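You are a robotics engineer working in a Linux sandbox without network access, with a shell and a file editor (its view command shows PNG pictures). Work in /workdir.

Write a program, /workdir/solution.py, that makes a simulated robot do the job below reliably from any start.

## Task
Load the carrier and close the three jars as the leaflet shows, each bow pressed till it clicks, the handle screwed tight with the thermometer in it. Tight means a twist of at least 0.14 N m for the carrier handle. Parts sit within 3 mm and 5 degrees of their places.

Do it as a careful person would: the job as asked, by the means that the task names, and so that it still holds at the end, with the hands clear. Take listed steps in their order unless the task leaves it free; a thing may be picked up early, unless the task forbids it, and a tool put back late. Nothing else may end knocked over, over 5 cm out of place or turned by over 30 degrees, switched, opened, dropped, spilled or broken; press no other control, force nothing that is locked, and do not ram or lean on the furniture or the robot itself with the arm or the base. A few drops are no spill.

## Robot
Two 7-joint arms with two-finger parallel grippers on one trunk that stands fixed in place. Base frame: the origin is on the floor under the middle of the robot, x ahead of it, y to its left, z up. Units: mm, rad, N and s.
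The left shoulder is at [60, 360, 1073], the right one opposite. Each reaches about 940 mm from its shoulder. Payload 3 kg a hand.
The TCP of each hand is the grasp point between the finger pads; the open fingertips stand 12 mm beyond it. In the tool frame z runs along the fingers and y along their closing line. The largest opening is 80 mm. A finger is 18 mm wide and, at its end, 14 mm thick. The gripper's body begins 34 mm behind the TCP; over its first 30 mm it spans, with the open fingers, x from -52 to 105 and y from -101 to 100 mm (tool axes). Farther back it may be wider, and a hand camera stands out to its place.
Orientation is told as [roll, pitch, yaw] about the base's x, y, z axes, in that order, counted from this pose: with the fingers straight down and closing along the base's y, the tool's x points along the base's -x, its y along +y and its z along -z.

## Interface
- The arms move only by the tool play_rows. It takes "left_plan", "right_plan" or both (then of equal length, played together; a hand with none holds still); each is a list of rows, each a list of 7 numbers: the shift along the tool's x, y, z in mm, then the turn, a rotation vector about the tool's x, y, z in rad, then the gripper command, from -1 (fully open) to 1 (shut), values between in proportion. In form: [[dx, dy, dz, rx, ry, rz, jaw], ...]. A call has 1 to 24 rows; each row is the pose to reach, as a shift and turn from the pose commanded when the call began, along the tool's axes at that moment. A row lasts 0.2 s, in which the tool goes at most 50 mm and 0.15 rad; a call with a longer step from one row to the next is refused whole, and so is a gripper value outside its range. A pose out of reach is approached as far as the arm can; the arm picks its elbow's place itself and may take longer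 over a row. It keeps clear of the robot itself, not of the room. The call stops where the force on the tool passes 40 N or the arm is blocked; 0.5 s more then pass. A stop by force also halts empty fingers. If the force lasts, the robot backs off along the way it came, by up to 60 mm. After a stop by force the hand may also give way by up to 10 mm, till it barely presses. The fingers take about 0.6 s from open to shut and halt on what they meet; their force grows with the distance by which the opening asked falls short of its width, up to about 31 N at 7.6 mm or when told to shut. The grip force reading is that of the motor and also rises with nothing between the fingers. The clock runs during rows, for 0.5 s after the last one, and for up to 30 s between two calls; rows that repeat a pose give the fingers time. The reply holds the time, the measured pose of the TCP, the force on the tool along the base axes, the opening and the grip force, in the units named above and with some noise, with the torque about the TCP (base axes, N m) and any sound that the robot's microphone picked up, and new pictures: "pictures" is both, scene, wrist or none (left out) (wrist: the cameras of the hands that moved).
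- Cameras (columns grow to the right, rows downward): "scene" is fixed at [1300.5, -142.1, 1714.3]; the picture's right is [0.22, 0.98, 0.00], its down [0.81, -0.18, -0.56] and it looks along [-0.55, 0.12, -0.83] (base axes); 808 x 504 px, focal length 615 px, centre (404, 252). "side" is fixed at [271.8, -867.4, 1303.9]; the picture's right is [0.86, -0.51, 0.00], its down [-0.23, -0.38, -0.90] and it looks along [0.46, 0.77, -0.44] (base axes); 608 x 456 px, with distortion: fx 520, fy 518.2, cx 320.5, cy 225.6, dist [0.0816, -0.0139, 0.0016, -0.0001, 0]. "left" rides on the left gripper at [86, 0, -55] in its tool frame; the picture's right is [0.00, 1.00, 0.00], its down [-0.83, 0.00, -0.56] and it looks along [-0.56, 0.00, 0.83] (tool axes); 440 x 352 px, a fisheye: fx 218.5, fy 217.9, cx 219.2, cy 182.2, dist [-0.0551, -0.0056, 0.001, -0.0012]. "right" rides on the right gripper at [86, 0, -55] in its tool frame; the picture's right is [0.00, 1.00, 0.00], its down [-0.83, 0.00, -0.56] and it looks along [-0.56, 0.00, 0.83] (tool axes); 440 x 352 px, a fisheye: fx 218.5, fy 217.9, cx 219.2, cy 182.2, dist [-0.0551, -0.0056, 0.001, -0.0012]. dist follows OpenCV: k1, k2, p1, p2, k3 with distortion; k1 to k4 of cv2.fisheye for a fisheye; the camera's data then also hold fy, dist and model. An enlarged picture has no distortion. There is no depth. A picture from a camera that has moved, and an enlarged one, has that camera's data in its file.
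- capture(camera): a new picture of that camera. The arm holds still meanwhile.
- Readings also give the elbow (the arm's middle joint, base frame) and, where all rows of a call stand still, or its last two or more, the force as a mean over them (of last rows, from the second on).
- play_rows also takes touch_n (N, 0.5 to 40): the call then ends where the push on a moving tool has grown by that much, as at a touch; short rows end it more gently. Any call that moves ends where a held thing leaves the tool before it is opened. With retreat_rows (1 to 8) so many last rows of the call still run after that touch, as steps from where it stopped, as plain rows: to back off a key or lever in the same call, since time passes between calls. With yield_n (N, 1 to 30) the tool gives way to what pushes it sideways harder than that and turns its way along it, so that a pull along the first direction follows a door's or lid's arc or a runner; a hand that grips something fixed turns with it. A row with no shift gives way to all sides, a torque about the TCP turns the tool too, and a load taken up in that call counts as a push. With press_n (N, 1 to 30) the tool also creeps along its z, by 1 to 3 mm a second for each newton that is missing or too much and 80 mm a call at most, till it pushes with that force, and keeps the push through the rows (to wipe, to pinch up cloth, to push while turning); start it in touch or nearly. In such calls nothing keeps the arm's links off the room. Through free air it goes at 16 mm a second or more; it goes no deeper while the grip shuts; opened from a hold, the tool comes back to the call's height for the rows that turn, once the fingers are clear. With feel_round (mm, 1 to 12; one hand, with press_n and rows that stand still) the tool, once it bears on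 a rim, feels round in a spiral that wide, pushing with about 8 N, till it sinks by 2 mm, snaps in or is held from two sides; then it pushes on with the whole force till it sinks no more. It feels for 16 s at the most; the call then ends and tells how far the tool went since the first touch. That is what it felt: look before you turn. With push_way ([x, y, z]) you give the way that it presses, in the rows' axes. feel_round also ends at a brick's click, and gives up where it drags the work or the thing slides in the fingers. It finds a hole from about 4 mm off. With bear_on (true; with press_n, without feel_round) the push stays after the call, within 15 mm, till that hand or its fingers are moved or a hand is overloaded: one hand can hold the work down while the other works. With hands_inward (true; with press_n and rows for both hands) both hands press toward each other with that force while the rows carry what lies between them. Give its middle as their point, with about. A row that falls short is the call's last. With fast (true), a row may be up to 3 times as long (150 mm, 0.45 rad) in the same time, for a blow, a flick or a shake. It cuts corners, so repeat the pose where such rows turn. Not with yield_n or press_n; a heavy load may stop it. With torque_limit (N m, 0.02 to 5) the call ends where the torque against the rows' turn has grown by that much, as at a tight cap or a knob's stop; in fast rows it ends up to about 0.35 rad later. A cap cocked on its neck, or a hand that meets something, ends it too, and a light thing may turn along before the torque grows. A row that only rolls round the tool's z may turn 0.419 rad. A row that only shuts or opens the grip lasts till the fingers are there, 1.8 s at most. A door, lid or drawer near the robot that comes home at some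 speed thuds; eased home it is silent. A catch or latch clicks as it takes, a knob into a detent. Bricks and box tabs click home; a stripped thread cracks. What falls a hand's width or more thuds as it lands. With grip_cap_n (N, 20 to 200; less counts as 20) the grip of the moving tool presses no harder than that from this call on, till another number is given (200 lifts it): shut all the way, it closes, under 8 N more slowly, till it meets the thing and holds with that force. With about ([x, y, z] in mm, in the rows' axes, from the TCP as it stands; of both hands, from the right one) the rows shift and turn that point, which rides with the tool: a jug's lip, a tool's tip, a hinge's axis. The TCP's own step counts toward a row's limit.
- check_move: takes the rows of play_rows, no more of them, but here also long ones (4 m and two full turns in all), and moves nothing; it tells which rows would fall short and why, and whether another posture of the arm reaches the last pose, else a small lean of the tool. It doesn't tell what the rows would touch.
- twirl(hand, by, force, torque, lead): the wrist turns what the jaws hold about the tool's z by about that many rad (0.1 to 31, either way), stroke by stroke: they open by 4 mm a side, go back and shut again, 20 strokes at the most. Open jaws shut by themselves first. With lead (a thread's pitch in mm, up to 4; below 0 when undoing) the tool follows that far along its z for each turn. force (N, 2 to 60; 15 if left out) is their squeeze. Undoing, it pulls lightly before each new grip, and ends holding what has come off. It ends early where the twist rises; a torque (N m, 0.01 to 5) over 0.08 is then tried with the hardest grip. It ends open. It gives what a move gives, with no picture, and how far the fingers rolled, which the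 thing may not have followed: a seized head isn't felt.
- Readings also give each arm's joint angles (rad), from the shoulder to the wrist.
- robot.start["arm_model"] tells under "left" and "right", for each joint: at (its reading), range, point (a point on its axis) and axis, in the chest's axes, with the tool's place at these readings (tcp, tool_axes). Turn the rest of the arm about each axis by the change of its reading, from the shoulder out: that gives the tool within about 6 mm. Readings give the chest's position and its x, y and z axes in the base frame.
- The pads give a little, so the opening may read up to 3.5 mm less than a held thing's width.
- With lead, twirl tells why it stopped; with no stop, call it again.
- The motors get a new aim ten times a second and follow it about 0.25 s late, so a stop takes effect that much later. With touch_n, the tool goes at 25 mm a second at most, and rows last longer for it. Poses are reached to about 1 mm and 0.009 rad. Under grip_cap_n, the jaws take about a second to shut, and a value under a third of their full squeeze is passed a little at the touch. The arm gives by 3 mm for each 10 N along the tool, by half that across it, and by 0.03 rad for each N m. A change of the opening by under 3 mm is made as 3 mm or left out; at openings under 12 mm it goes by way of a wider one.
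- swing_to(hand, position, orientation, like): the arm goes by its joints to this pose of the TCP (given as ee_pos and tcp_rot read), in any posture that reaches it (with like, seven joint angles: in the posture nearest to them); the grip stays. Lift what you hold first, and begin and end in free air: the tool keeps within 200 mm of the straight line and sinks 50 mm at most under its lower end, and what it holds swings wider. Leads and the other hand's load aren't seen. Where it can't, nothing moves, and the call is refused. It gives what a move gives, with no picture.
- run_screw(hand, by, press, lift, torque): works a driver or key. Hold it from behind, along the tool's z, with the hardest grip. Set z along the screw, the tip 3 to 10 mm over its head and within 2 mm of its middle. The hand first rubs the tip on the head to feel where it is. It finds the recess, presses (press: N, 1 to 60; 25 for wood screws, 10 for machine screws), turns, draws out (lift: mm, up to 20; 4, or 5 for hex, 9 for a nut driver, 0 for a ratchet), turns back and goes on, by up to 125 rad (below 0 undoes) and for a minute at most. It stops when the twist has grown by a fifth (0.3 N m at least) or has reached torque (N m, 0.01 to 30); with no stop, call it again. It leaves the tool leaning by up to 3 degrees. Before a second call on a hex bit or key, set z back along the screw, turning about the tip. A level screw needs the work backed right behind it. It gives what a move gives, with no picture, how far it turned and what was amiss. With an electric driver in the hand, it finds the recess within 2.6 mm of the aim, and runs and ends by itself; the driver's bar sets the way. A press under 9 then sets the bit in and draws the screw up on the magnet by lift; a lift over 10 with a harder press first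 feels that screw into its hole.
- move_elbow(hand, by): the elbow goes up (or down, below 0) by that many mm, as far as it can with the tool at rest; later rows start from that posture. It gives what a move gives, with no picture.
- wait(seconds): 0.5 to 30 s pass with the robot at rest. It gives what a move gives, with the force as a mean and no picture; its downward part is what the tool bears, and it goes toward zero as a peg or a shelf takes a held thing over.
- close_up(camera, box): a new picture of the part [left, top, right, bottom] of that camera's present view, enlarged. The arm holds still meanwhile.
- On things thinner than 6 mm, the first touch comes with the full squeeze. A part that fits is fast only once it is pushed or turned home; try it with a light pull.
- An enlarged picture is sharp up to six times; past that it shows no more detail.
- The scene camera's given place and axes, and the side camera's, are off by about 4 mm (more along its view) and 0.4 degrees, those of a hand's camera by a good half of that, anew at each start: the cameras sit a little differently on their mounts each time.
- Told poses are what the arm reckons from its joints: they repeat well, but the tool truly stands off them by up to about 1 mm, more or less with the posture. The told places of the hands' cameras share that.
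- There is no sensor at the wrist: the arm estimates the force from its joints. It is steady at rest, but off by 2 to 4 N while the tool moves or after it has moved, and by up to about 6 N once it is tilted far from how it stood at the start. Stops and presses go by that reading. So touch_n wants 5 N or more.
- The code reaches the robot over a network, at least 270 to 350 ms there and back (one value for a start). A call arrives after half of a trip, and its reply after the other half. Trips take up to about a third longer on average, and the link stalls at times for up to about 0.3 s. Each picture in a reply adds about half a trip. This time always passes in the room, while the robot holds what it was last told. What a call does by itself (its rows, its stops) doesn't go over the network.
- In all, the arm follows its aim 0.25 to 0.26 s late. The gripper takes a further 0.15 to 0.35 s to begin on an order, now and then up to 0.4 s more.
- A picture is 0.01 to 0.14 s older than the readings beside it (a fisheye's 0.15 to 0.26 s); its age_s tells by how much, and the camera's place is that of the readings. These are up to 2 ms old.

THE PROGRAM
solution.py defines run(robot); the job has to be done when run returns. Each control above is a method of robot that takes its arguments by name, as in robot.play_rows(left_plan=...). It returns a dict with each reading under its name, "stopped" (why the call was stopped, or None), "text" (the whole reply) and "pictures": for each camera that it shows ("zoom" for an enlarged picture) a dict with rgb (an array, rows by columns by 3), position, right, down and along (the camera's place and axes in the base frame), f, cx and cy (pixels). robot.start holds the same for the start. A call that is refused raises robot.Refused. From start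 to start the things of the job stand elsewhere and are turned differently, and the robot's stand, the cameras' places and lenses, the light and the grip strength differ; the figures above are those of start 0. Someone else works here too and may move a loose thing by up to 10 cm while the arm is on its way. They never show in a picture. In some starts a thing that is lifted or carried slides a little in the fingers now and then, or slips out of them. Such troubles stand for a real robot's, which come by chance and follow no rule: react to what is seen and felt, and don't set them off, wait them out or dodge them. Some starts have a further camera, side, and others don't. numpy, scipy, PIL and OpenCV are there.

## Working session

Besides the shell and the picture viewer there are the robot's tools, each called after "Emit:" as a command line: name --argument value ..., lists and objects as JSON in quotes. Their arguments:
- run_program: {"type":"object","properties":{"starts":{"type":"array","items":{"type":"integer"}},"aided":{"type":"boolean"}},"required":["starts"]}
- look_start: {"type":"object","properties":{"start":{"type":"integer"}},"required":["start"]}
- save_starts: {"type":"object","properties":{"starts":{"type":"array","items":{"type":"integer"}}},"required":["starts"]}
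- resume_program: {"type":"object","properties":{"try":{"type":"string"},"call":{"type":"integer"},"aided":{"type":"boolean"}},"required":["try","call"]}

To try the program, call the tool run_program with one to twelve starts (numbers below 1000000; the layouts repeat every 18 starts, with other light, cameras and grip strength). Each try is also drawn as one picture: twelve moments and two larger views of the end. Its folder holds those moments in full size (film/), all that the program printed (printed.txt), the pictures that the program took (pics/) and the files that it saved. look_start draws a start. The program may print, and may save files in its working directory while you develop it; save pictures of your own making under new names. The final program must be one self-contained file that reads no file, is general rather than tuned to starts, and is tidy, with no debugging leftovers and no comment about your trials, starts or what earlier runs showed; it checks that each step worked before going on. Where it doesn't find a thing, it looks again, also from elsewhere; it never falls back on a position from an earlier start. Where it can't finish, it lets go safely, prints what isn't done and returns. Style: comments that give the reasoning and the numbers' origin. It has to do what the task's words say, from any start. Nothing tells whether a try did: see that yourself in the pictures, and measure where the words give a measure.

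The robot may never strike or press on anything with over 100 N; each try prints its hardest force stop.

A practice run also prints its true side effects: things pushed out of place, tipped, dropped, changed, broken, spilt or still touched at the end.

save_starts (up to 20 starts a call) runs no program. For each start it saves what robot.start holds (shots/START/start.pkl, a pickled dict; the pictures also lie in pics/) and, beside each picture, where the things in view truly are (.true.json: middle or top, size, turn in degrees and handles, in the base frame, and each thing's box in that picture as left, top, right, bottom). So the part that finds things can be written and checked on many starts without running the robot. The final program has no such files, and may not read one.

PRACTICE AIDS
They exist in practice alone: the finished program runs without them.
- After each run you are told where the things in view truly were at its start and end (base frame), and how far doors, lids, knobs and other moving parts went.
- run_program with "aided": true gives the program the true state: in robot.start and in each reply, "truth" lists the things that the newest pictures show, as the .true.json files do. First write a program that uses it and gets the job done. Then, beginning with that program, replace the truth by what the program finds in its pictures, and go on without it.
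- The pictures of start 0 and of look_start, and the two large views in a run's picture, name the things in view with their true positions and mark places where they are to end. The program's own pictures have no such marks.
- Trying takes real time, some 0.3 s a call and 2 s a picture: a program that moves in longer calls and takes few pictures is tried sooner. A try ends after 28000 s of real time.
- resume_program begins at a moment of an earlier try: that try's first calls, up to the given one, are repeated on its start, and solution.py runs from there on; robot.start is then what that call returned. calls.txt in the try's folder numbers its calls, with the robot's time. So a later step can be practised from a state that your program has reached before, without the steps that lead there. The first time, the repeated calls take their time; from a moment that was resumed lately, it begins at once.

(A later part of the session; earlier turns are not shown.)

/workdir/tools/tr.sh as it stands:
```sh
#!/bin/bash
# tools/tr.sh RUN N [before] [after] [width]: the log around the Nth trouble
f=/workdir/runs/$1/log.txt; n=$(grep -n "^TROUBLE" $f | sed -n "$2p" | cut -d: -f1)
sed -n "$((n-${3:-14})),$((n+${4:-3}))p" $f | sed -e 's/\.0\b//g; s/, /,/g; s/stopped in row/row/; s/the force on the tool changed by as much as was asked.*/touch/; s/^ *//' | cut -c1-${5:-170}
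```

View /workdir/runs/030_start27/film.png

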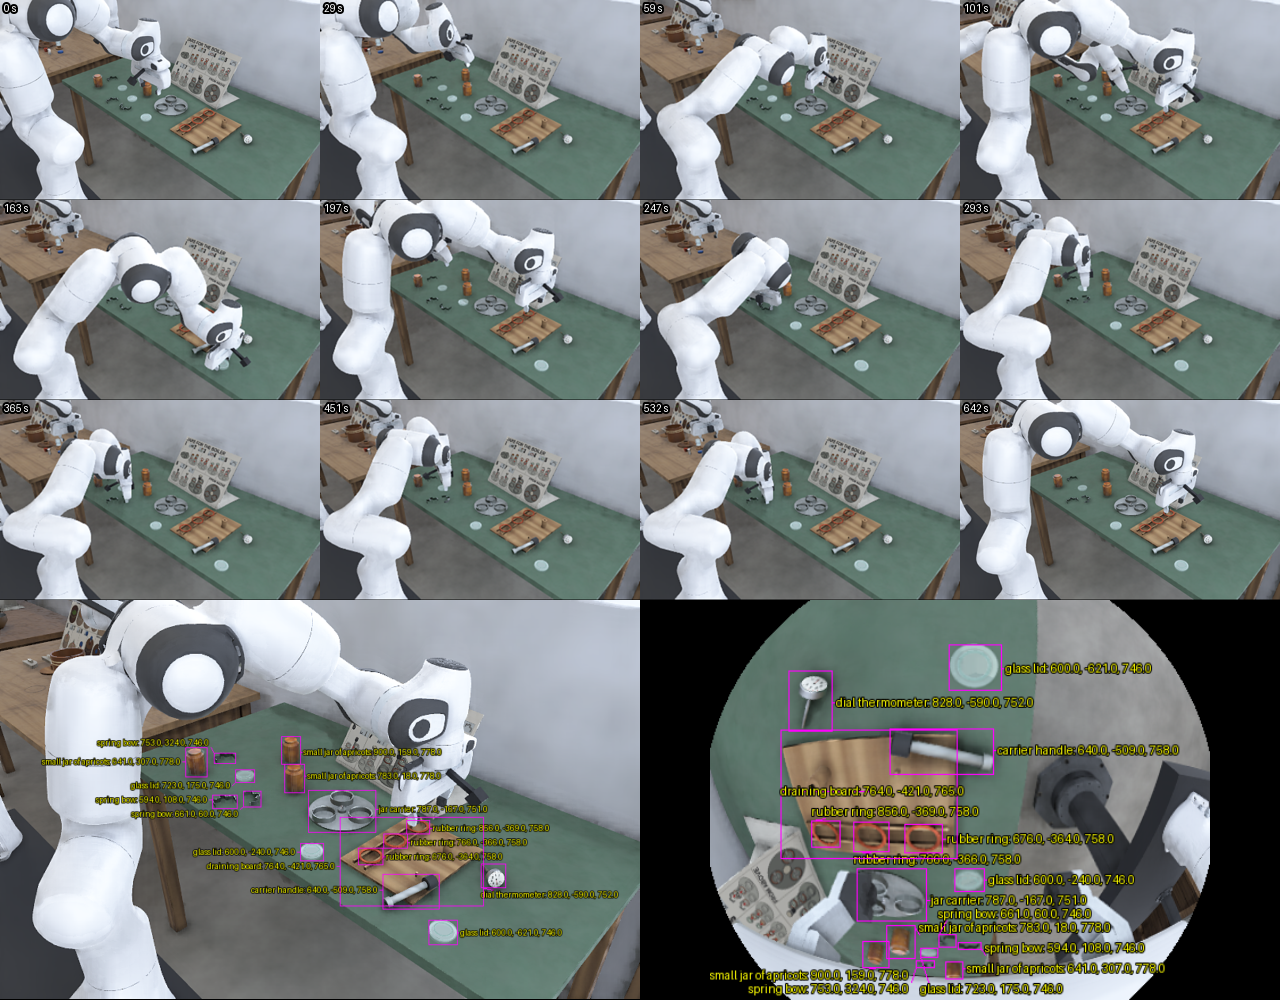

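```bash
cd /workdir && tools/tr.sh 030_start21 1 14 12 200; echo ......; tools/tr.sh 030_start21 2 16 14 200
```

```text
lane [[744,39,741],[690,10,741]]
pick jar@[949,323,779],jar@[830,252,778],jar@[701,560,778]
c61 t=178 l 14  p=[701.5,559.3,897.2] r=[0,0,-30] F=[0.2,1.7,0.3] Tz=0.03 w=20.3 J=[0.6,0.1,-0.8]  
c62 t=180 l 1  p=[701.4,559.2,897.1] r=[0,0,-30] F=[0.3,1.7,0.4] Tz=0.01 w=75.7 J=[0.6,0.1,-0.8]  
v020 jar loose=[4,4,0.5,0,0,0] m=0.83/1 at=[701.1,561.6,778.4] d=[0.2,2.1,-0.1] rot=[-0,-0,-0] 0.1s
c64 t=182 l 4  p=[701.3,561.3,840.2] r=[0,-0,-30] F=[-0.3,1,-0.2] Tz=-0.06 w=75.7 J=[0.7,0.1,-0.8]  
c65 t=184 l 4 {'touch_n': 8} p=[701.4,561.8,809.1] r=[0,-0,-30] F=[0.4,2,0.5] Tz=0.08 w=75.7 J=[0.7,0.1,-0.8]  
c66 t=186 l 4 {'touch_n': 8} p=[701.3,561.4,797.3] r=[0,-0,-30] F=[-0.4,1.8,1.6] Tz=0.06 w=75.7 J=[0.8,0.1,-0.8]  
v021 jar loose=[2,2,0.5,0,0,0] m=0.64/1 at=[701.5,561.5,778.4] d=[0.4,-0.1,0] rot=[-0,0,-0] 0.1s
c68 t=188 l 1  p=[701.1,561.1,797.5] r=[0,-0,-30] F=[-0.2,1.5,1.9] Tz=-0.01 w=56.7 J=[0.8,0.1,-0.8]  
GOT jar@[701,561,778] left role=0 spot=[0,0,50] lean=0 w=56.7 in tool [-0.1,-0,7.1]
put_on left jar
c69 t=190 l 20  p=[694.9,511.4,846.9] r=[-0,0,-34] F=[-0.7,2.7,0.7] Tz=-0.09 w=0 J=[0.6,0.1,-0.8] STOP row 6 (left hand): the held thing left the tool; the commanded pose is now the measured one 
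c70 t=192 l 1  p=[694.8,511.5,846.9] r=[-0,0,-34] F=[-1,2.5,0.6] Tz=-0.07 w=76 J=[0.6,0.1,-0.8]  
TROUBLE in put_on after c70: the jar slipped from the left hand
recover 
c71 t=194 l 2  p=[694.4,511.1,886.7] r=[-0,0,-34] F=[-1.2,1.5,-0.5] Tz=-0.06 w=76 J=[0.5,0.1,-0.8]  
lose jar@[695,511,828]
c72 t=198 l 20  p=[652.8,501.6,994.8] r=[-0,19,-135] F=[-1,1.5,-0.4] Tz=-0.11 w=76 J=[0.2,0.2,-2.3]  
c73 t=200 l 5  p=[640.2,498.4,994.9] r=[-0,24,-167] F=[-0.7,0.2,0.6] Tz=-0.02 w=76 J=[0.1,0.3,-3.1]  
find_parts  jar
things carrier@[688,14,752] leaflet@[1019,-10,860] board@[718,-258,765] ring@[629,-200,759] ring@[810,-206,759] ring@[719,-203,759] jar@[949,323,779] jar@[830,252,778] handle@[838,-388,763] lid@[742,3
pick jar@[949,323,779],jar@[830,252,778],jar@[699,559,779]
c75 t=203 l 6  p=[698.2,558.1,898] r=[0,-0,-150] F=[0.2,0.9,1] Tz=-0.2 w=76 J=[0.6,0.2,-2.8]  
v023 jar loose=[4,4,0.5,0,0,0] m=0.84/1 at=[698.8,559,778.4] d=[-0.1,0.2,-0.1] rot=[0,-0,-0] 0.1s
c77 t=205 l 2  p=[698.8,559.3,840.8] r=[0,0,-150] F=[-1.2,1.9,0.2] Tz=-0.03 w=76 J=[0.7,0.2,-2.8]  
c78 t=207 l 4 {'touch_n': 8} p=[698.8,559.2,808.8] r=[-0,0,-150] F=[-0.2,-0.5,1.7] Tz=0.04 w=76 J=[0.7,0.2,-2.8]  
......
c124 t=286 l 6 {'touch_n': 8} p=[754.8,581.3,808.6] r=[0,-40,-15] F=[-1.5,-0.1,-1.2] Tz=-0.01 w=56.4 J=[0.9,0.6,-1.2]  
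c125 t=288 l 6 {'touch_n': 6} p=[754.2,581.3,796.8] r=[0,-40,-15] F=[-2.7,-1.5,-0.8] Tz=0.18 w=56.4 J=[1,0.6,-1.2]  
c126 t=290 l 1  p=[754.9,582,797.1] r=[0,-40,-15] F=[-2.4,-1.2,-0.3] Tz=0.16 w=76.4 J=[1,0.6,-1.2]  
c127 t=291 l 2  p=[754.7,581.7,867.7] r=[-0,-40,-15] F=[-2,0.6,-0.3] Tz=0.11 w=76.4 J=[0.8,0.6,-1.2]  
pick jar@[759,580,779]
c128 t=294 l 10  p=[759.1,580,898.2] r=[0,0,-30] F=[-0.6,0.4,0.6] Tz=-0.09 w=76.4 J=[0.8,0.1,-0.8]  
v037 jar loose=[4,4,0.5,0,0,0] m=0.85/1 at=[760.8,580.4,778.8] d=[1.5,0.4,0.3] rot=[-0,-0,-0] 0.1s
c130 t=296 l 4  p=[760.6,580.4,840.3] r=[0,0,-30] F=[-1.4,1.2,-0.5] Tz=0 w=76.4 J=[0.9,0.1,-0.8]  
c131 t=298 l 4 {'touch_n': 8} p=[760.7,580.5,810.2] r=[0,0,-30] F=[-0.8,1.8,1.1] Tz=-0.02 w=76.4 J=[0.9,0.1,-0.8]  
c132 t=300 l 4 {'touch_n': 8} p=[760.7,580.7,797.7] r=[0,0,-30] F=[-0.7,1.6,0.1] Tz=0.04 w=76.4 J=[0.9,0.1,-0.8]  
v038 jar loose=[2,2,0.5,0,0,0] m=0.66/1 at=[760.7,580.3,778.4] d=[-0.1,-0.1,-0.5] rot=[-0,0,-0] 0.1s
c134 t=303 l 1  p=[760.7,580.4,798] r=[0,0,-30] F=[-0.5,0.9,0.7] Tz=0.06 w=58.4 J=[0.9,0.1,-0.8]  
GOT jar@[761,580,778] left role=0 spot=[0,0,50] lean=0 w=58.4 in tool [-0.1,0,7.6]
put_on left jar
c135 t=305 l 20  p=[755.1,522.4,846.8] r=[-0,0,-33] F=[-0.4,1.9,0.4] Tz=-0.06 w=6.8 J=[0.8,0.1,-0.8] STOP row 6 (left hand): the held thing left the tool; the commanded pose is now the measured one 
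c136 t=306 l 1  p=[755,523.1,846.7] r=[-0,0,-33] F=[-0.2,1.9,0.2] Tz=-0.08 w=76 J=[0.8,0.1,-0.8]  
TROUBLE in put_on after c136: the jar slipped from the left hand
recover 
c137 t=307 l 1  p=[755.3,522.4,877] r=[-0,0,-33] F=[0.5,2,0.6] Tz=-0.02 w=76 J=[0.7,0.1,-0.8]  
lose jar@[755,522,827]
c138 t=312 l 20  p=[715.1,511.3,994.5] r=[0,18,-131] F=[-0.9,0.8,1.9] Tz=-0.06 w=76 J=[0.4,0.3,-2.2]  
c139 t=314 l 6  p=[700.8,507.1,995.5] r=[-0,24,-167] F=[-0.8,0.4,0.2] Tz=-0.02 w=76 J=[0.3,0.5,-2.9]  
find_parts  jar
things carrier@[688,13,752] leaflet@[1019,-10,860] board@[718,-258,765] ring@[629,-200,759] ring@[810,-206,759] ring@[719,-203,759] handle@[838,-388,763] lid@[742,314,747] lid@[797,412,747] lid@[577,1
c141 t=317 l 2  p=[630.8,505.5,995] r=[0,24,-165] F=[-1.1,1.5,-0.2] Tz=-0.09 w=76 J=[0.1,0.5,-3]  
find_parts  jar
things carrier@[688,13,752] leaflet@[1019,-10,860] board@[718,-258,765] ring@[629,-200,759] ring@[810,-206,759] ring@[719,-203,759] handle@[838,-388,763] lid@[742,314,747] lid@[797,412,747] lid@[577,1
c143 t=319 l 4  p=[770.1,444.9,994.3] r=[0,24,-173] F=[-1.5,1.1,-0.3] Tz=-0.12 w=76 J=[0.5,0.5,-2.9]  
find_parts  jar
things carrier@[688,13,752] leaflet@[1019,-10,860] board@[718,-258,765] ring@[629,-200,759] ring@[810,-206,759] ring@[719,-203,759] handle@[838,-388,763] lid@[742,314,747] lid@[797,412,747] lid@[577,1
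c145 t=323 l 12  p=[593.2,149.9,1065.2] r=[0,24,-180] F=[-0.8,0.8,0.3] Tz=-0.12 w=76 J=[-0.1,0.8,-2.6]  
```

View /workdir/runs/030_start21/film.png

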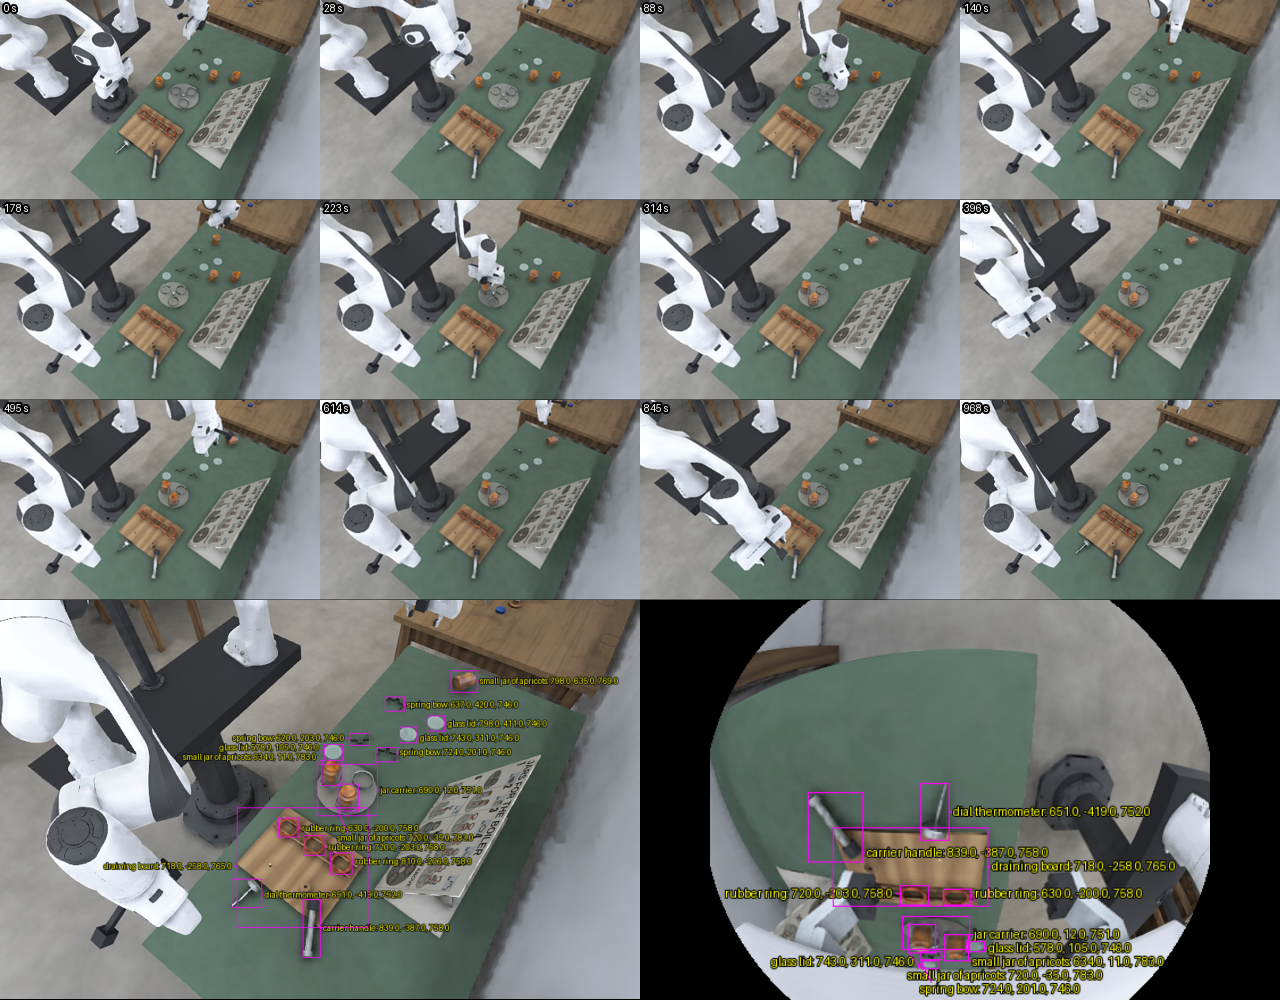

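```bash
cd /workdir && tools/tr.sh 030_start19 1 8 12 170; echo ......; tools/tr.sh 030_start19 2 10 60 170 | grep -v "^things\|^find_parts"
```

```text
c39 t=133 l 4 {'touch_n': 8} p=[611.2,42.8,755.6] r=[0,-0,165] F=[-0.4,-0.1,-0.8] Tz=-0.08 w=74 J=[0.9,0.5,-2.5]  
v016 lid loose=[2,2,0.5,0,0,0] m=0.70/1 at=[611.2,42.8,748] d=[-0,-0.3,0.7] rot=[0,0,0] 0.1s
c41 t=136 l 1  p=[611.2,43.1,754.5] r=[0,-0,165] F=[-0.8,1.6,-0.7] Tz=-0.12 w=56 J=[0.9,0.5,-2.5]  
GOT lid@[611,43,748] left role=0 spot=[0,0,4] lean=0 w=56 in tool [0.1,-0,9]
lane [[778,33,741],[690,-10,741]]
put_aside left
c42 t=138 l 4  p=[611,43.4,832.1] r=[0,0,165] F=[-2.4,0.3,-0.6] Tz=-0.09 w=10.5 J=[0.7,0.6,-2.5] STOP row 4 (left hand): the held thing left the tool; the commanded pose 
c43 t=140 l 1  p=[611.1,43.4,832.1] r=[0,0,165] F=[-3.3,-0.3,0.3] Tz=-0.03 w=73.8 J=[0.7,0.6,-2.5]  
TROUBLE in put_aside after c43: the lid slipped from the left hand
recover 
c44 t=141 l 1  p=[610.9,43.3,854.3] r=[0,0,165] F=[-1.7,0.9,1.5] Tz=-0.16 w=73.8 J=[0.7,0.6,-2.5]  
lose lid@[611,43,826]
c45 t=144 l 11  p=[554.8,43.7,994.9] r=[0,24,180] F=[0.2,1.5,2.1] Tz=-0.12 w=73.8 J=[0.1,0.7,-2.1]  
find_parts  lid
things carrier@[778,33,752] leaflet@[1054,38,860] board@[732,-234,765] ring@[806,-159,759] ring@[718,-182,759] ring@[631,-204,759] jar@[834,195,779] jar@[919,378,778] jar
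fetch_carrier carrier@[778,33,752]
pick lid@[612,50,747]
c47 t=147 l 6  p=[612.1,49.9,854.8] r=[0,0,-165] F=[-1.1,-0.3,2.3] Tz=-0.18 w=73.8 J=[0.7,0.6,-2]  
v018 lid loose=[4,4,0.5,0,0,0] m=0.79/1 at=[611.7,50,747.4] d=[-0.4,-0.3,0.4] rot=[0,0,-0] 0.1s
c49 t=149 l 1  p=[612.2,50.1,840.1] r=[0,0,-165] F=[-0.6,1.3,-1.3] Tz=-0.05 w=73.8 J=[0.7,0.6,-2]  
c50 t=153 l 8 {'touch_n': 8} p=[611.6,50.6,766.8] r=[0,0,-165] F=[-2.9,0.9,1.1] Tz=0.09 w=73.8 J=[0.8,0.5,-2]  
......
v095 bow loose=[4,0.5,4,0,4,0] m=0.93/1 at=[779.7,479.3,746] d=[-0.2,0.2,-0.5] rot=[0,0,0.1] 0.2s
c372 t=741 l 3  p=[786.1,478.7,840.6] r=[0,-0,178] F=[-1.8,2.7,0.1] Tz=-0.17 w=78.2 J=[1.1,0.8,-3]  
c373 t=745 l 8 {'touch_n': 8} p=[786.3,479.1,766.4] r=[0,-0,178] F=[-0.7,-0.5,-0.5] Tz=-0.07 w=78.2 J=[1.2,0.7,-3]  
c374 t=746 l 4 {'touch_n': 8} p=[785.6,478.4,754.2] r=[0,-0,178] F=[0,1.1,0.6] Tz=-0.03 w=78.2 J=[1.2,0.7,-3]  
v096 bow loose=[2,0.5,2,0,2,0] m=0.90/1 at=[779,479.1,746.6] d=[-0.6,-0.2,0.5] rot=[0,-0,0.1] 0.1s
c376 t=749 l 1  p=[785.6,478.6,754.3] r=[0,-0,178] F=[-1,0.3,0.3] Tz=-0.03 w=63 J=[1.2,0.7,-3]  
GOT bow@[779,479,747] left role=1 spot=[0,0,-11] lean=0 w=63 in tool [-0.4,-0,7.7]
hand_over left
c377 t=752 l 20  p=[785.4,477.8,877.7] r=[-0,-1,179] F=[-0.3,-0.4,1.9] Tz=-0.16 w=13 J=[1,0.8,-3] STOP row 7 (left hand): the held thing left the tool; the commanded pose
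c378 t=754 l 1  p=[785.3,477.7,877.6] r=[0,-1,179] F=[-0.4,-0.3,2.1] Tz=-0.13 w=78 J=[1,0.8,-3]  
TROUBLE in hand_over after c378: the bow slipped from the left hand
recover 
c379 t=755 l 1  p=[785.1,478.6,897.5] r=[0,-1,179] F=[-1.3,0.8,-0.9] Tz=-0.17 w=78 J=[1,0.8,-3]  
lose bow@[779,478,870]
c380 t=758 l 9  p=[722.9,468.5,994.2] r=[-0,24,-171] F=[0.9,1.8,-0.2] Tz=-0.14 w=78 J=[0.5,1,-2.6]  
c382 t=761 l 4  p=[654.5,506.1,995.2] r=[-0,24,-166] F=[-2.6,1,4] Tz=-0.22 w=78 J=[0.3,1.1,-2.7]  
c384 t=765 l 5  p=[791.3,405.7,995] r=[-0,24,-176] F=[0.4,0,2.5] Tz=-0.05 w=78 J=[0.7,0.9,-2.6]  
pick bow@[853,476,760]
c386 t=768 l 5  p=[779.2,472.1,844] r=[0,40,-177] F=[-1.2,1.1,3.3] Tz=-0.19 w=78 J=[0.8,0.4,-1.9]  
v100 bow loose=[4,4,0.5,0,0,4] m=0.28/1 at=[851.1,477.6,760.3] d=[-1.8,1.6,-0.1] rot=[-0,-0,0.3] 0.2s
v100 bow loose=[4,4,4,6,6,6] m=0.62/1 at=[854.3,473.1,752.4] d=[1.4,-2.8,-7.9] rot=[1,-12.1,0.4] 4.7s
v100 bow loose=[4,4,0.5,0,0,4] m=0.28/1 at=[851.5,472,760.3] d=[-2.8,-1.1,-0] rot=[0,-0,-0.1] 0.1s
c388 t=776 l 1  p=[779.4,471.4,843.7] r=[0,40,-177] F=[-1.3,2.4,2.1] Tz=-0.3 w=32 J=[0.8,0.4,-2]  
c389 t=778 l 6  p=[850.3,472.7,842.3] r=[-0,12,-176] F=[-1.3,-0.4,0.1] Tz=-0.16 w=32 J=[1.1,0.7,-2.9]  
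c390 t=781 l 5 {'touch_n': 8} p=[849.9,471.7,792.5] r=[-0,12,-176] F=[0.2,0.4,2.6] Tz=0.01 w=32 J=[1.2,0.7,-2.9]  
c391 t=783 l 4 {'touch_n': 8} p=[850,472,782.6] r=[-0,12,-176] F=[-1.3,1.7,3.8] Tz=-0.09 w=31.5 J=[1.2,0.7,-2.9]  
v101 bow loose=[2,2,0.5,0,0,2] m=0.05/1 at=[855,473.7,761.4] d=[0.6,0.6,0.1] rot=[-0.1,-0,0.4] 0.1s
TROUBLE in pick after c392: the bow isn't between the fingers
recover 
c393 t=785 l 2  p=[849.5,471.9,840.8] r=[-0,12,-176] F=[-1.8,2.5,-0.9] Tz=-0.1 w=32 J=[1.1,0.7,-2.9]  
pick bow@[854,473,761]
c394 t=790 l 20  p=[836.7,470.9,866.2] r=[0,-3,-61] F=[-0.9,0.9,0.1] Tz=-0.1 w=32 J=[1.1,0.5,-1]  
c395 t=793 l 10  p=[829.3,471.1,879] r=[0,-12,4] F=[-1.2,2.4,0.7] Tz=-0.23 w=32 J=[0.9,0.3,0.1]  
v102 bow loose=[4,4,0.5,0,0,4] m=0.11/1 at=[846.9,469.5,760.2] d=[-7.4,-3.6,-0.1] rot=[-0,-0,1.6] 0.2s
v102 bow loose=[4,4,4,6,6,6] m=0.14/1 at=[851.9,467.7,758.6] d=[-2.5,-5.4,-2.6] rot=[-9.4,2.5,3.4] 4.5s
v102 bow loose=[4,4,0.5,0,0,4] m=0.11/0.9 at=[848.2,462.5,760.3] d=[-3.7,-5.2,-0.1] rot=[-0,-0,0.5] 0.1s
lose bow@[854,473,761]
c397 t=803 l 20  p=[810.7,466.5,995.2] r=[-0,8,-94] F=[-0.9,-0.7,-0.4] Tz=-0.08 w=32 J=[0.8,0.6,-1.5]  
c398 t=807 l 13  p=[794.4,465,995.5] r=[-0,24,-172] F=[-1.4,2.4,0.7] Tz=-0.19 w=32 J=[0.7,0.8,-2.7]  
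pick bow@[849,495,760]
c400 t=810 l 4  p=[776.1,480,843] r=[-0,40,-168] F=[-2.7,3.4,3.6] Tz=-0.3 w=32 J=[0.8,0.2,-1.7]  
c401 t=812 l 1  p=[776.9,479.5,843.4] r=[0,40,-168] F=[-3.3,0.2,5.4] Tz=-0.08 w=78 J=[0.8,0.2,-1.7]  
v104 bow loose=[4,4,0.5,0,0,4] m=0.28/1 at=[848.4,486.1,760.3] d=[-0.4,-8.9,-0] rot=[0,-0,-0.1] 0.2s
v104 bow loose=[4,4,4,6,6,6] m=0.55/1 at=[849.4,495.1,752.6] d=[0.6,0.1,-7.7] rot=[2.7,-11.6,-0.1] 4.7s
v104 bow loose=[4,4,0.5,0,0,4] m=0.27/1 at=[848.4,486.2,760.3] d=[-1,-8.9,-0] rot=[0,0,0] 0.1s
lose bow@[849,495,760]
c403 t=820 l 8  p=[794,484.7,994.6] r=[-0,24,-171] F=[-0.2,-0.2,2.2] Tz=-0.23 w=78 J=[0.7,0.8,-2.7]  
pick bow@[850,487,760]
c405 t=824 l 4  p=[778,473,843.6] r=[-0,40,-168] F=[-0.7,1.6,2.2] Tz=-0.32 w=78 J=[0.8,0.1,-1.7]  
v106 bow loose=[4,4,0.5,0,0,4] m=0.30/1 at=[848.5,486.3,760.3] d=[-1.8,-1.1,-0.1] rot=[-0,-0,-0] 0.2s
v106 bow loose=[4,4,4,6,6,6] m=0.66/1 at=[851,487.6,753.2] d=[0.6,0.3,-7.1] rot=[1.8,-12.1,-0.1] 4.7s
v106 bow loose=[4,4,0.5,0,0,4] m=0.30/1 at=[848.5,486.3,760.2] d=[-2.5,-1.3,-0.1] rot=[-0,-0,0.1] 0.1s
c407 t=832 l 1  p=[778.5,472.2,843.4] r=[-0,40,-168] F=[-1.3,1.7,2.4] Tz=-0.24 w=32 J=[0.8,0.1,-1.7]  
c408 t=837 l 20  p=[821.2,480.7,843.5] r=[-0,8,-56] F=[-0.6,1,-1.4] Tz=0.07 w=32 J=[1.1,0.2,-1]  
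c409 t=841 l 14  p=[846.7,486.4,842] r=[-1,-12,12] F=[-1.6,1.1,0.8] Tz=-0.17 w=32 J=[1,0.1,0.1]  
c410 t=844 l 5 {'touch_n': 8} p=[847.5,486.8,793.8] r=[-1,-12,12] F=[-1.2,0.9,0.8] Tz=-0.05 w=32 J=[1.1,0.1,0.1]  
c411 t=846 l 4 {'touch_n': 8} p=[847.3,486.8,784.3] r=[-1,-12,12] F=[-0.5,1.8,4.3] Tz=-0.11 w=31.8 J=[1.1,0.1,0.1]  
v107 bow loose=[2,2,0.5,0,0,2] m=0.09/1 at=[852.1,491.9,761.9] d=[1.2,4.3,0.4] rot=[0.1,0,-0.4] 0.1s
TROUBLE in pick after c412: the bow isn't between the fingers
recover 
c413 t=848 l 2  p=[846.6,486.7,841.8] r=[-1,-12,12] F=[-0.7,1.3,0.2] Tz=-0.12 w=32 J=[1,0.1,0.1]  
```

View /workdir/runs/030_start19/film.png

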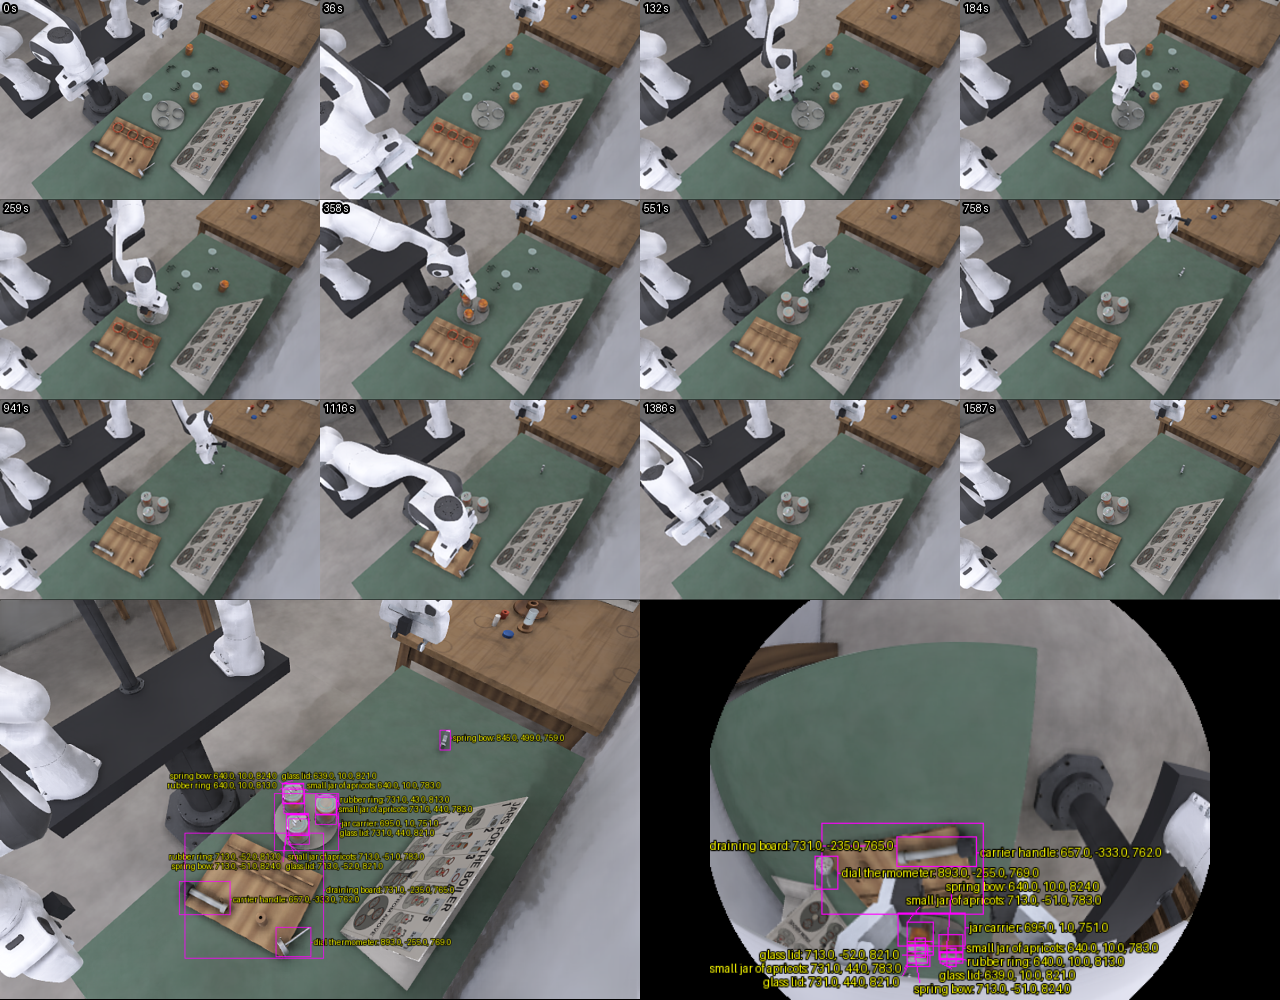

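```bash
cd /workdir && RAW=1 python tools/fit.py 4 030_start19/v100 030_start19/v101 030_start19/v102 030_start19/v107 2>&1 | tail -3; grep -n "^pick\|^put_aside\|^make_room\|^lose\|TROUBLE\|lane\|GOT\|^fetch\|^visit" runs/030_start24/log.txt | sed -e 's/\.0\b//g; s/, /,/g' | cut -c1-170 | tail -32
```

```text
305:pick lid@[918,237,747]
314:TROUBLE in pick after c246: the lid isn't between the fingers
317:pick lid@[917,236,752]
322:lose lid@[917,236,752]
326:pick lid@[982,257,747]
327:visit lid@[982,257,747]
333:make_room lid@[983,256,747] 
334:TROUBLE in make_room after c254: there is no way to take the lid
336:pick lid@[983,256,747]
337:visit lid@[983,256,747]
342:make_room lid@[983,256,747] 
343:TROUBLE in make_room after c256: there is no way to take the lid
346:pick lid@[983,256,747]
347:visit lid@[983,256,747]
352:make_room lid@[983,256,747] 
353:TROUBLE in make_room after c259: there is no way to take the lid
355:pick lid@[983,256,747]
356:visit lid@[983,256,747]
361:make_room lid@[983,256,747] 
362:TROUBLE in make_room after c261: there is no way to take the lid
365:pick lid@[983,256,747]
366:visit lid@[983,256,747]
371:make_room lid@[983,256,747] 
372:TROUBLE in make_room after c264: there is no way to take the lid
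374:pick lid@[983,256,747]
375:visit lid@[983,256,747]
380:make_room lid@[982,256,747] 
381:TROUBLE in make_room after c266: there is no way to take the lid
383:pick lid@[982,256,747]
384:visit lid@[982,256,747]
389:make_room lid@[983,256,747] 
390:TROUBLE in make_room after c268: there is no way to take the lid
```

View /tmp/m.png

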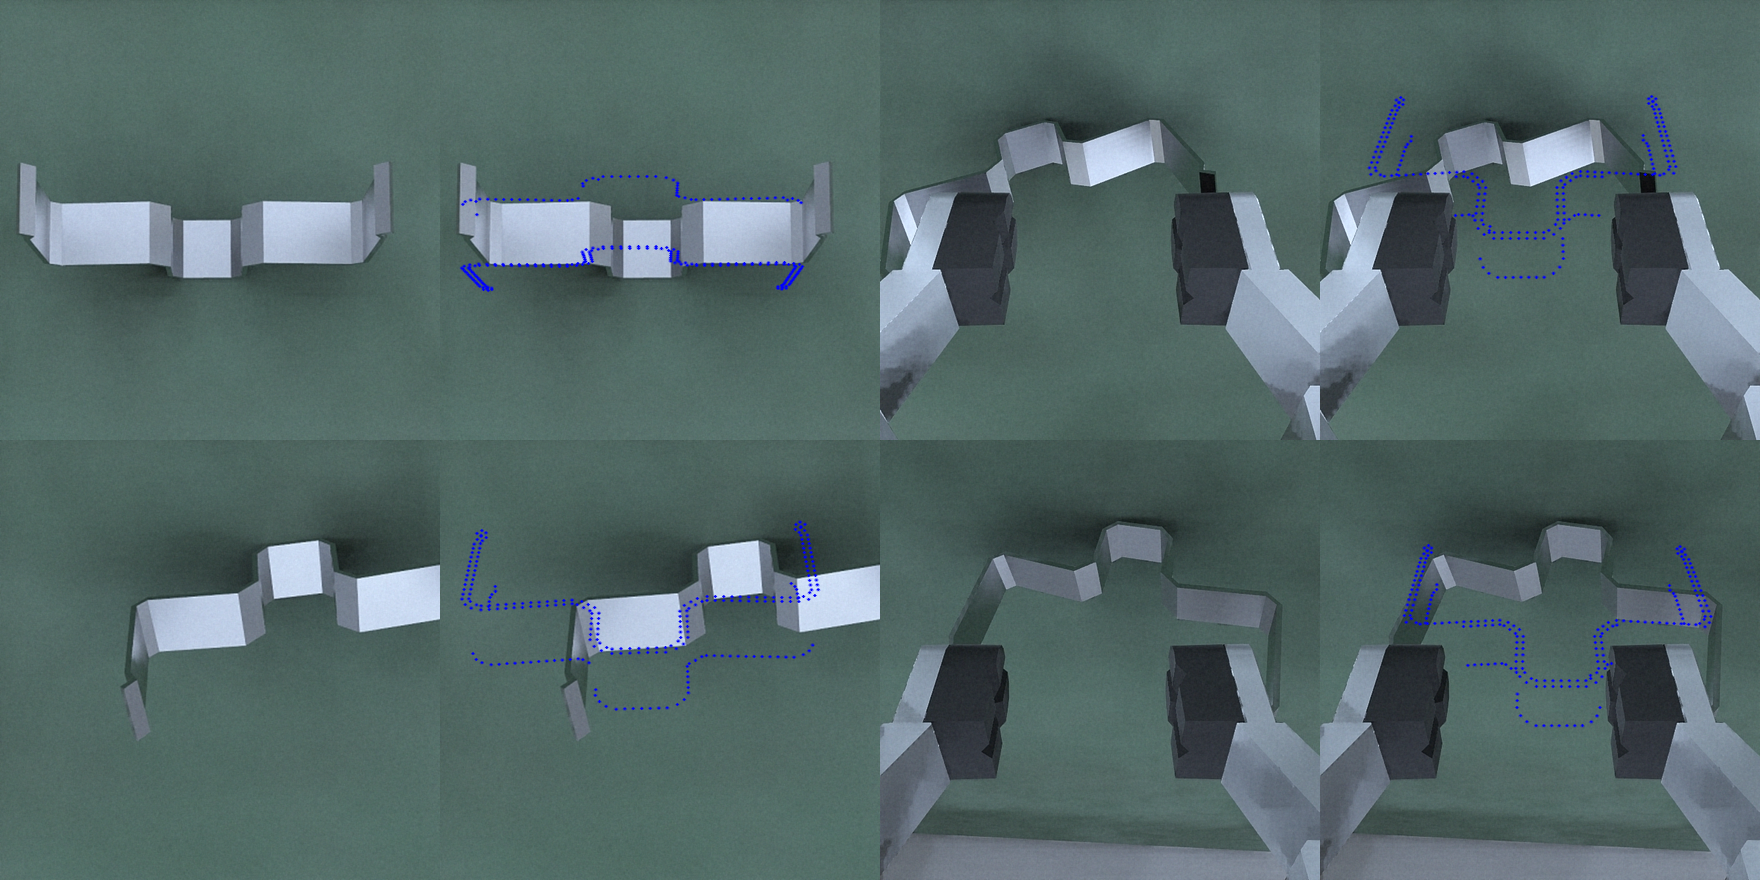

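```bash
cd /workdir && for f in $(grep -l "slipped" runs/*/log.txt); do echo "== $f"; grep -n "slipped" $f | cut -d: -f1 | while read n; do sed -n "1,${n}p" $f | grep "GOT" | tail -1 | cut -c1-70; sed -n "$((n-4)),$((n))p" $f | grep "STOP\|TROUBLE" | sed -e 's/\.0\b//g; s/, /,/g; s/^ *//; s/F=.*w=/w=/; s/J=.*STOP//' | cut -c1-130; sed -n "$n,\$p" $f | grep -m1 "^pick\|^visit" | cut -c1-100; done; done 2>&1 | head -90; grep -c "isn't between" runs/03*/printed.txt runs/025*/printed.txt | tr '\n' ' '
```

```text
== runs/019_start2/log.txt
  GOT ring@[807.0, -271.0, 759.0] right role=0 spot=[0.0, 26.0, 1.5] l
c202 t=451 r 14  p=[725.6,-134,850.1] r=[-0,0,75] w=0 STOP stopped in row 11 (right hand): the held thing left the tool; the comma
TROUBLE in put_on after c203: the ring slipped from the right hand
pick ring@[777.0, -170.0, 744.0]
== runs/019_start3/log.txt
  GOT jar@[951.0, 319.0, 779.0] left role=2 spot=[0.0, 0.0, 50.0] lean
c108 t=256 l 4  p=[950.7,319.3,886.2] r=[0,-40,-0] w=47.8 STOP stopped in row 4 (left hand): the held thing left the tool; the com
TROUBLE in put_aside after c109: the jar slipped from the left hand
== runs/025_start11/log.txt
  GOT bow@[607.0, 426.0, 746.0] left role=1 spot=[0.0, 0.0, -11.0] lea
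c301 t=589 l 13  p=[719.1,199.6,877.9] r=[0,-45,-90] w=46.9  stopped in row 13 (left hand): the held thing left the tool; the comm
TROUBLE in hand_over after c302: the bow slipped from the left hand
pick bow@[602.0, 140.0, 747.0],bow@[710.0, 406.0, 747.0],bow@[732.0, 178.0, 747.0]
  GOT bow@[600.0, 222.0, 746.0] left role=1 spot=[0.0, 0.0, -11.0] lea
c437 t=840 l 18  p=[604.2,227.7,876.8] r=[0,-0,-130] w=25.3  stopped in row 6 (left hand): the held thing left the tool; the comma
TROUBLE in hand_over after c438: the bow slipped from the left hand
pick bow@[595.0, 252.0, 747.0]
== runs/025_start14/log.txt
  GOT bow@[584.0, 391.0, 746.0] left role=1 spot=[0.0, 0.0, -11.0] lea
c307 t=583 l swing_to {'hand': 'left','position': [620,540,1000],'like': [0,0.3,0,1.9,0,1,-0.8],'orientation': [0,0,-1.57079632679
TROUBLE in put_on after c309: the bow slipped from the right hand
visit bow@[600.0, -11.0, 747.0]
== runs/025_start16/log.txt
  GOT handle@[621.0, -562.0, 755.0] right role=1 spot=[0.0, 0.0, 70.0]
c473 t=1030 l 20 {'press_n': 15,'torque_limit': 0.5} p=[681.3,-19.9,866] r=[0,0,-142] w=0  stopped in row 4 (left hand): the held 
TROUBLE in screw after c474: the handle slipped from the left hand
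== runs/025_start8/log.txt
  GOT bow@[612.0, 404.0, 746.0] left role=1 spot=[0.0, 0.0, -11.0] lea
c252 t=479 l 20  p=[605.1,405.5,878.3] r=[0,-0,-12] w=0  stopped in row 6 (left hand): the held thing left the tool; the commanded
TROUBLE in hand_over after c253: the bow slipped from the left hand
pick bow@[701.0, 520.0, 746.0],bow@[827.0, 387.0, 747.0],bow@[526.0, 419.0, 746.0]
  GOT bow@[825.0, 385.0, 746.0] left role=1 spot=[0.0, 0.0, -11.0] lea
c310 t=591 l 18  p=[826.2,393.5,842.1] r=[0,0,-103] w=9.7  stopped in row 4 (left hand): the held thing left the tool; the command
TROUBLE in hand_over after c311: the bow slipped from the left hand
pick bow@[701.0, 520.0, 746.0],bow@[829.0, 402.0, 746.0]
== runs/030_start19/log.txt
  GOT lid@[611.0, 43.0, 748.0] left role=0 spot=[0.0, 0.0, 4.0] lean=0
c42 t=138 l 4  p=[611,43.4,832.1] r=[0,0,165] w=10.5  stopped in row 4 (left hand): the held thing left the tool; the commanded po
TROUBLE in put_aside after c43: the lid slipped from the left hand
pick lid@[612.0, 50.0, 747.0]
  GOT bow@[779.0, 479.0, 747.0] left role=1 spot=[0.0, 0.0, -11.0] lea
c377 t=752 l 20  p=[785.4,477.8,877.7] r=[-0,-1,179] w=13  stopped in row 7 (left hand): the held thing left the tool; the command
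TROUBLE in hand_over after c378: the bow slipped from the left hand
pick bow@[853.0, 476.0, 760.0]
== runs/030_start21/log.txt
  GOT jar@[701.0, 561.0, 778.0] left role=0 spot=[0.0, 0.0, 50.0] lean
c69 t=190 l 20  p=[694.9,511.4,846.9] r=[-0,0,-34] w=0  stopped in row 6 (left hand): the held thing left the tool; the commanded 
TROUBLE in put_on after c70: the jar slipped from the left hand
pick jar@[949.0, 323.0, 779.0],jar@[830.0, 252.0, 778.0],jar@[699.0, 559.0, 779.0]
  GOT jar@[761.0, 580.0, 778.0] left role=0 spot=[0.0, 0.0, 50.0] lean
c135 t=305 l 20  p=[755.1,522.4,846.8] r=[-0,0,-33] w=6.8  stopped in row 6 (left hand): the held thing left the tool; the command
TROUBLE in put_on after c136: the jar slipped from the left hand
runs/030_start18/printed.txt:0 runs/030_start19/printed.txt:6 runs/030_start20/printed.txt:1 runs/030_start21/printed.txt:0 runs/030_start22/printed.txt:1 runs/030_start23/printed.txt:0 runs/030_start24/printed.txt:1 runs/030_start25/printed.txt:0 runs/030_start26/printed.txt:0 runs/030_start27/printed.txt:1 runs/030_start28/printed.txt:0 runs/030_start29/printed.txt:0 runs/025_start1/printed.txt:1 runs/025_start10/printed.txt:0 runs/025_start11/printed.txt:0 runs/025_start12/printed.txt:1 runs/025_start14/printed.txt:0 runs/025_start15/printed.txt:0 runs/025_start16/printed.txt:0 runs/025_start3/printed.txt:0 runs/025_start6/printed.txt:0 runs/025_start7/printed.txt:0 runs/025_start8/printed.txt:0 runs/025_start9/printed.txt:0 
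```

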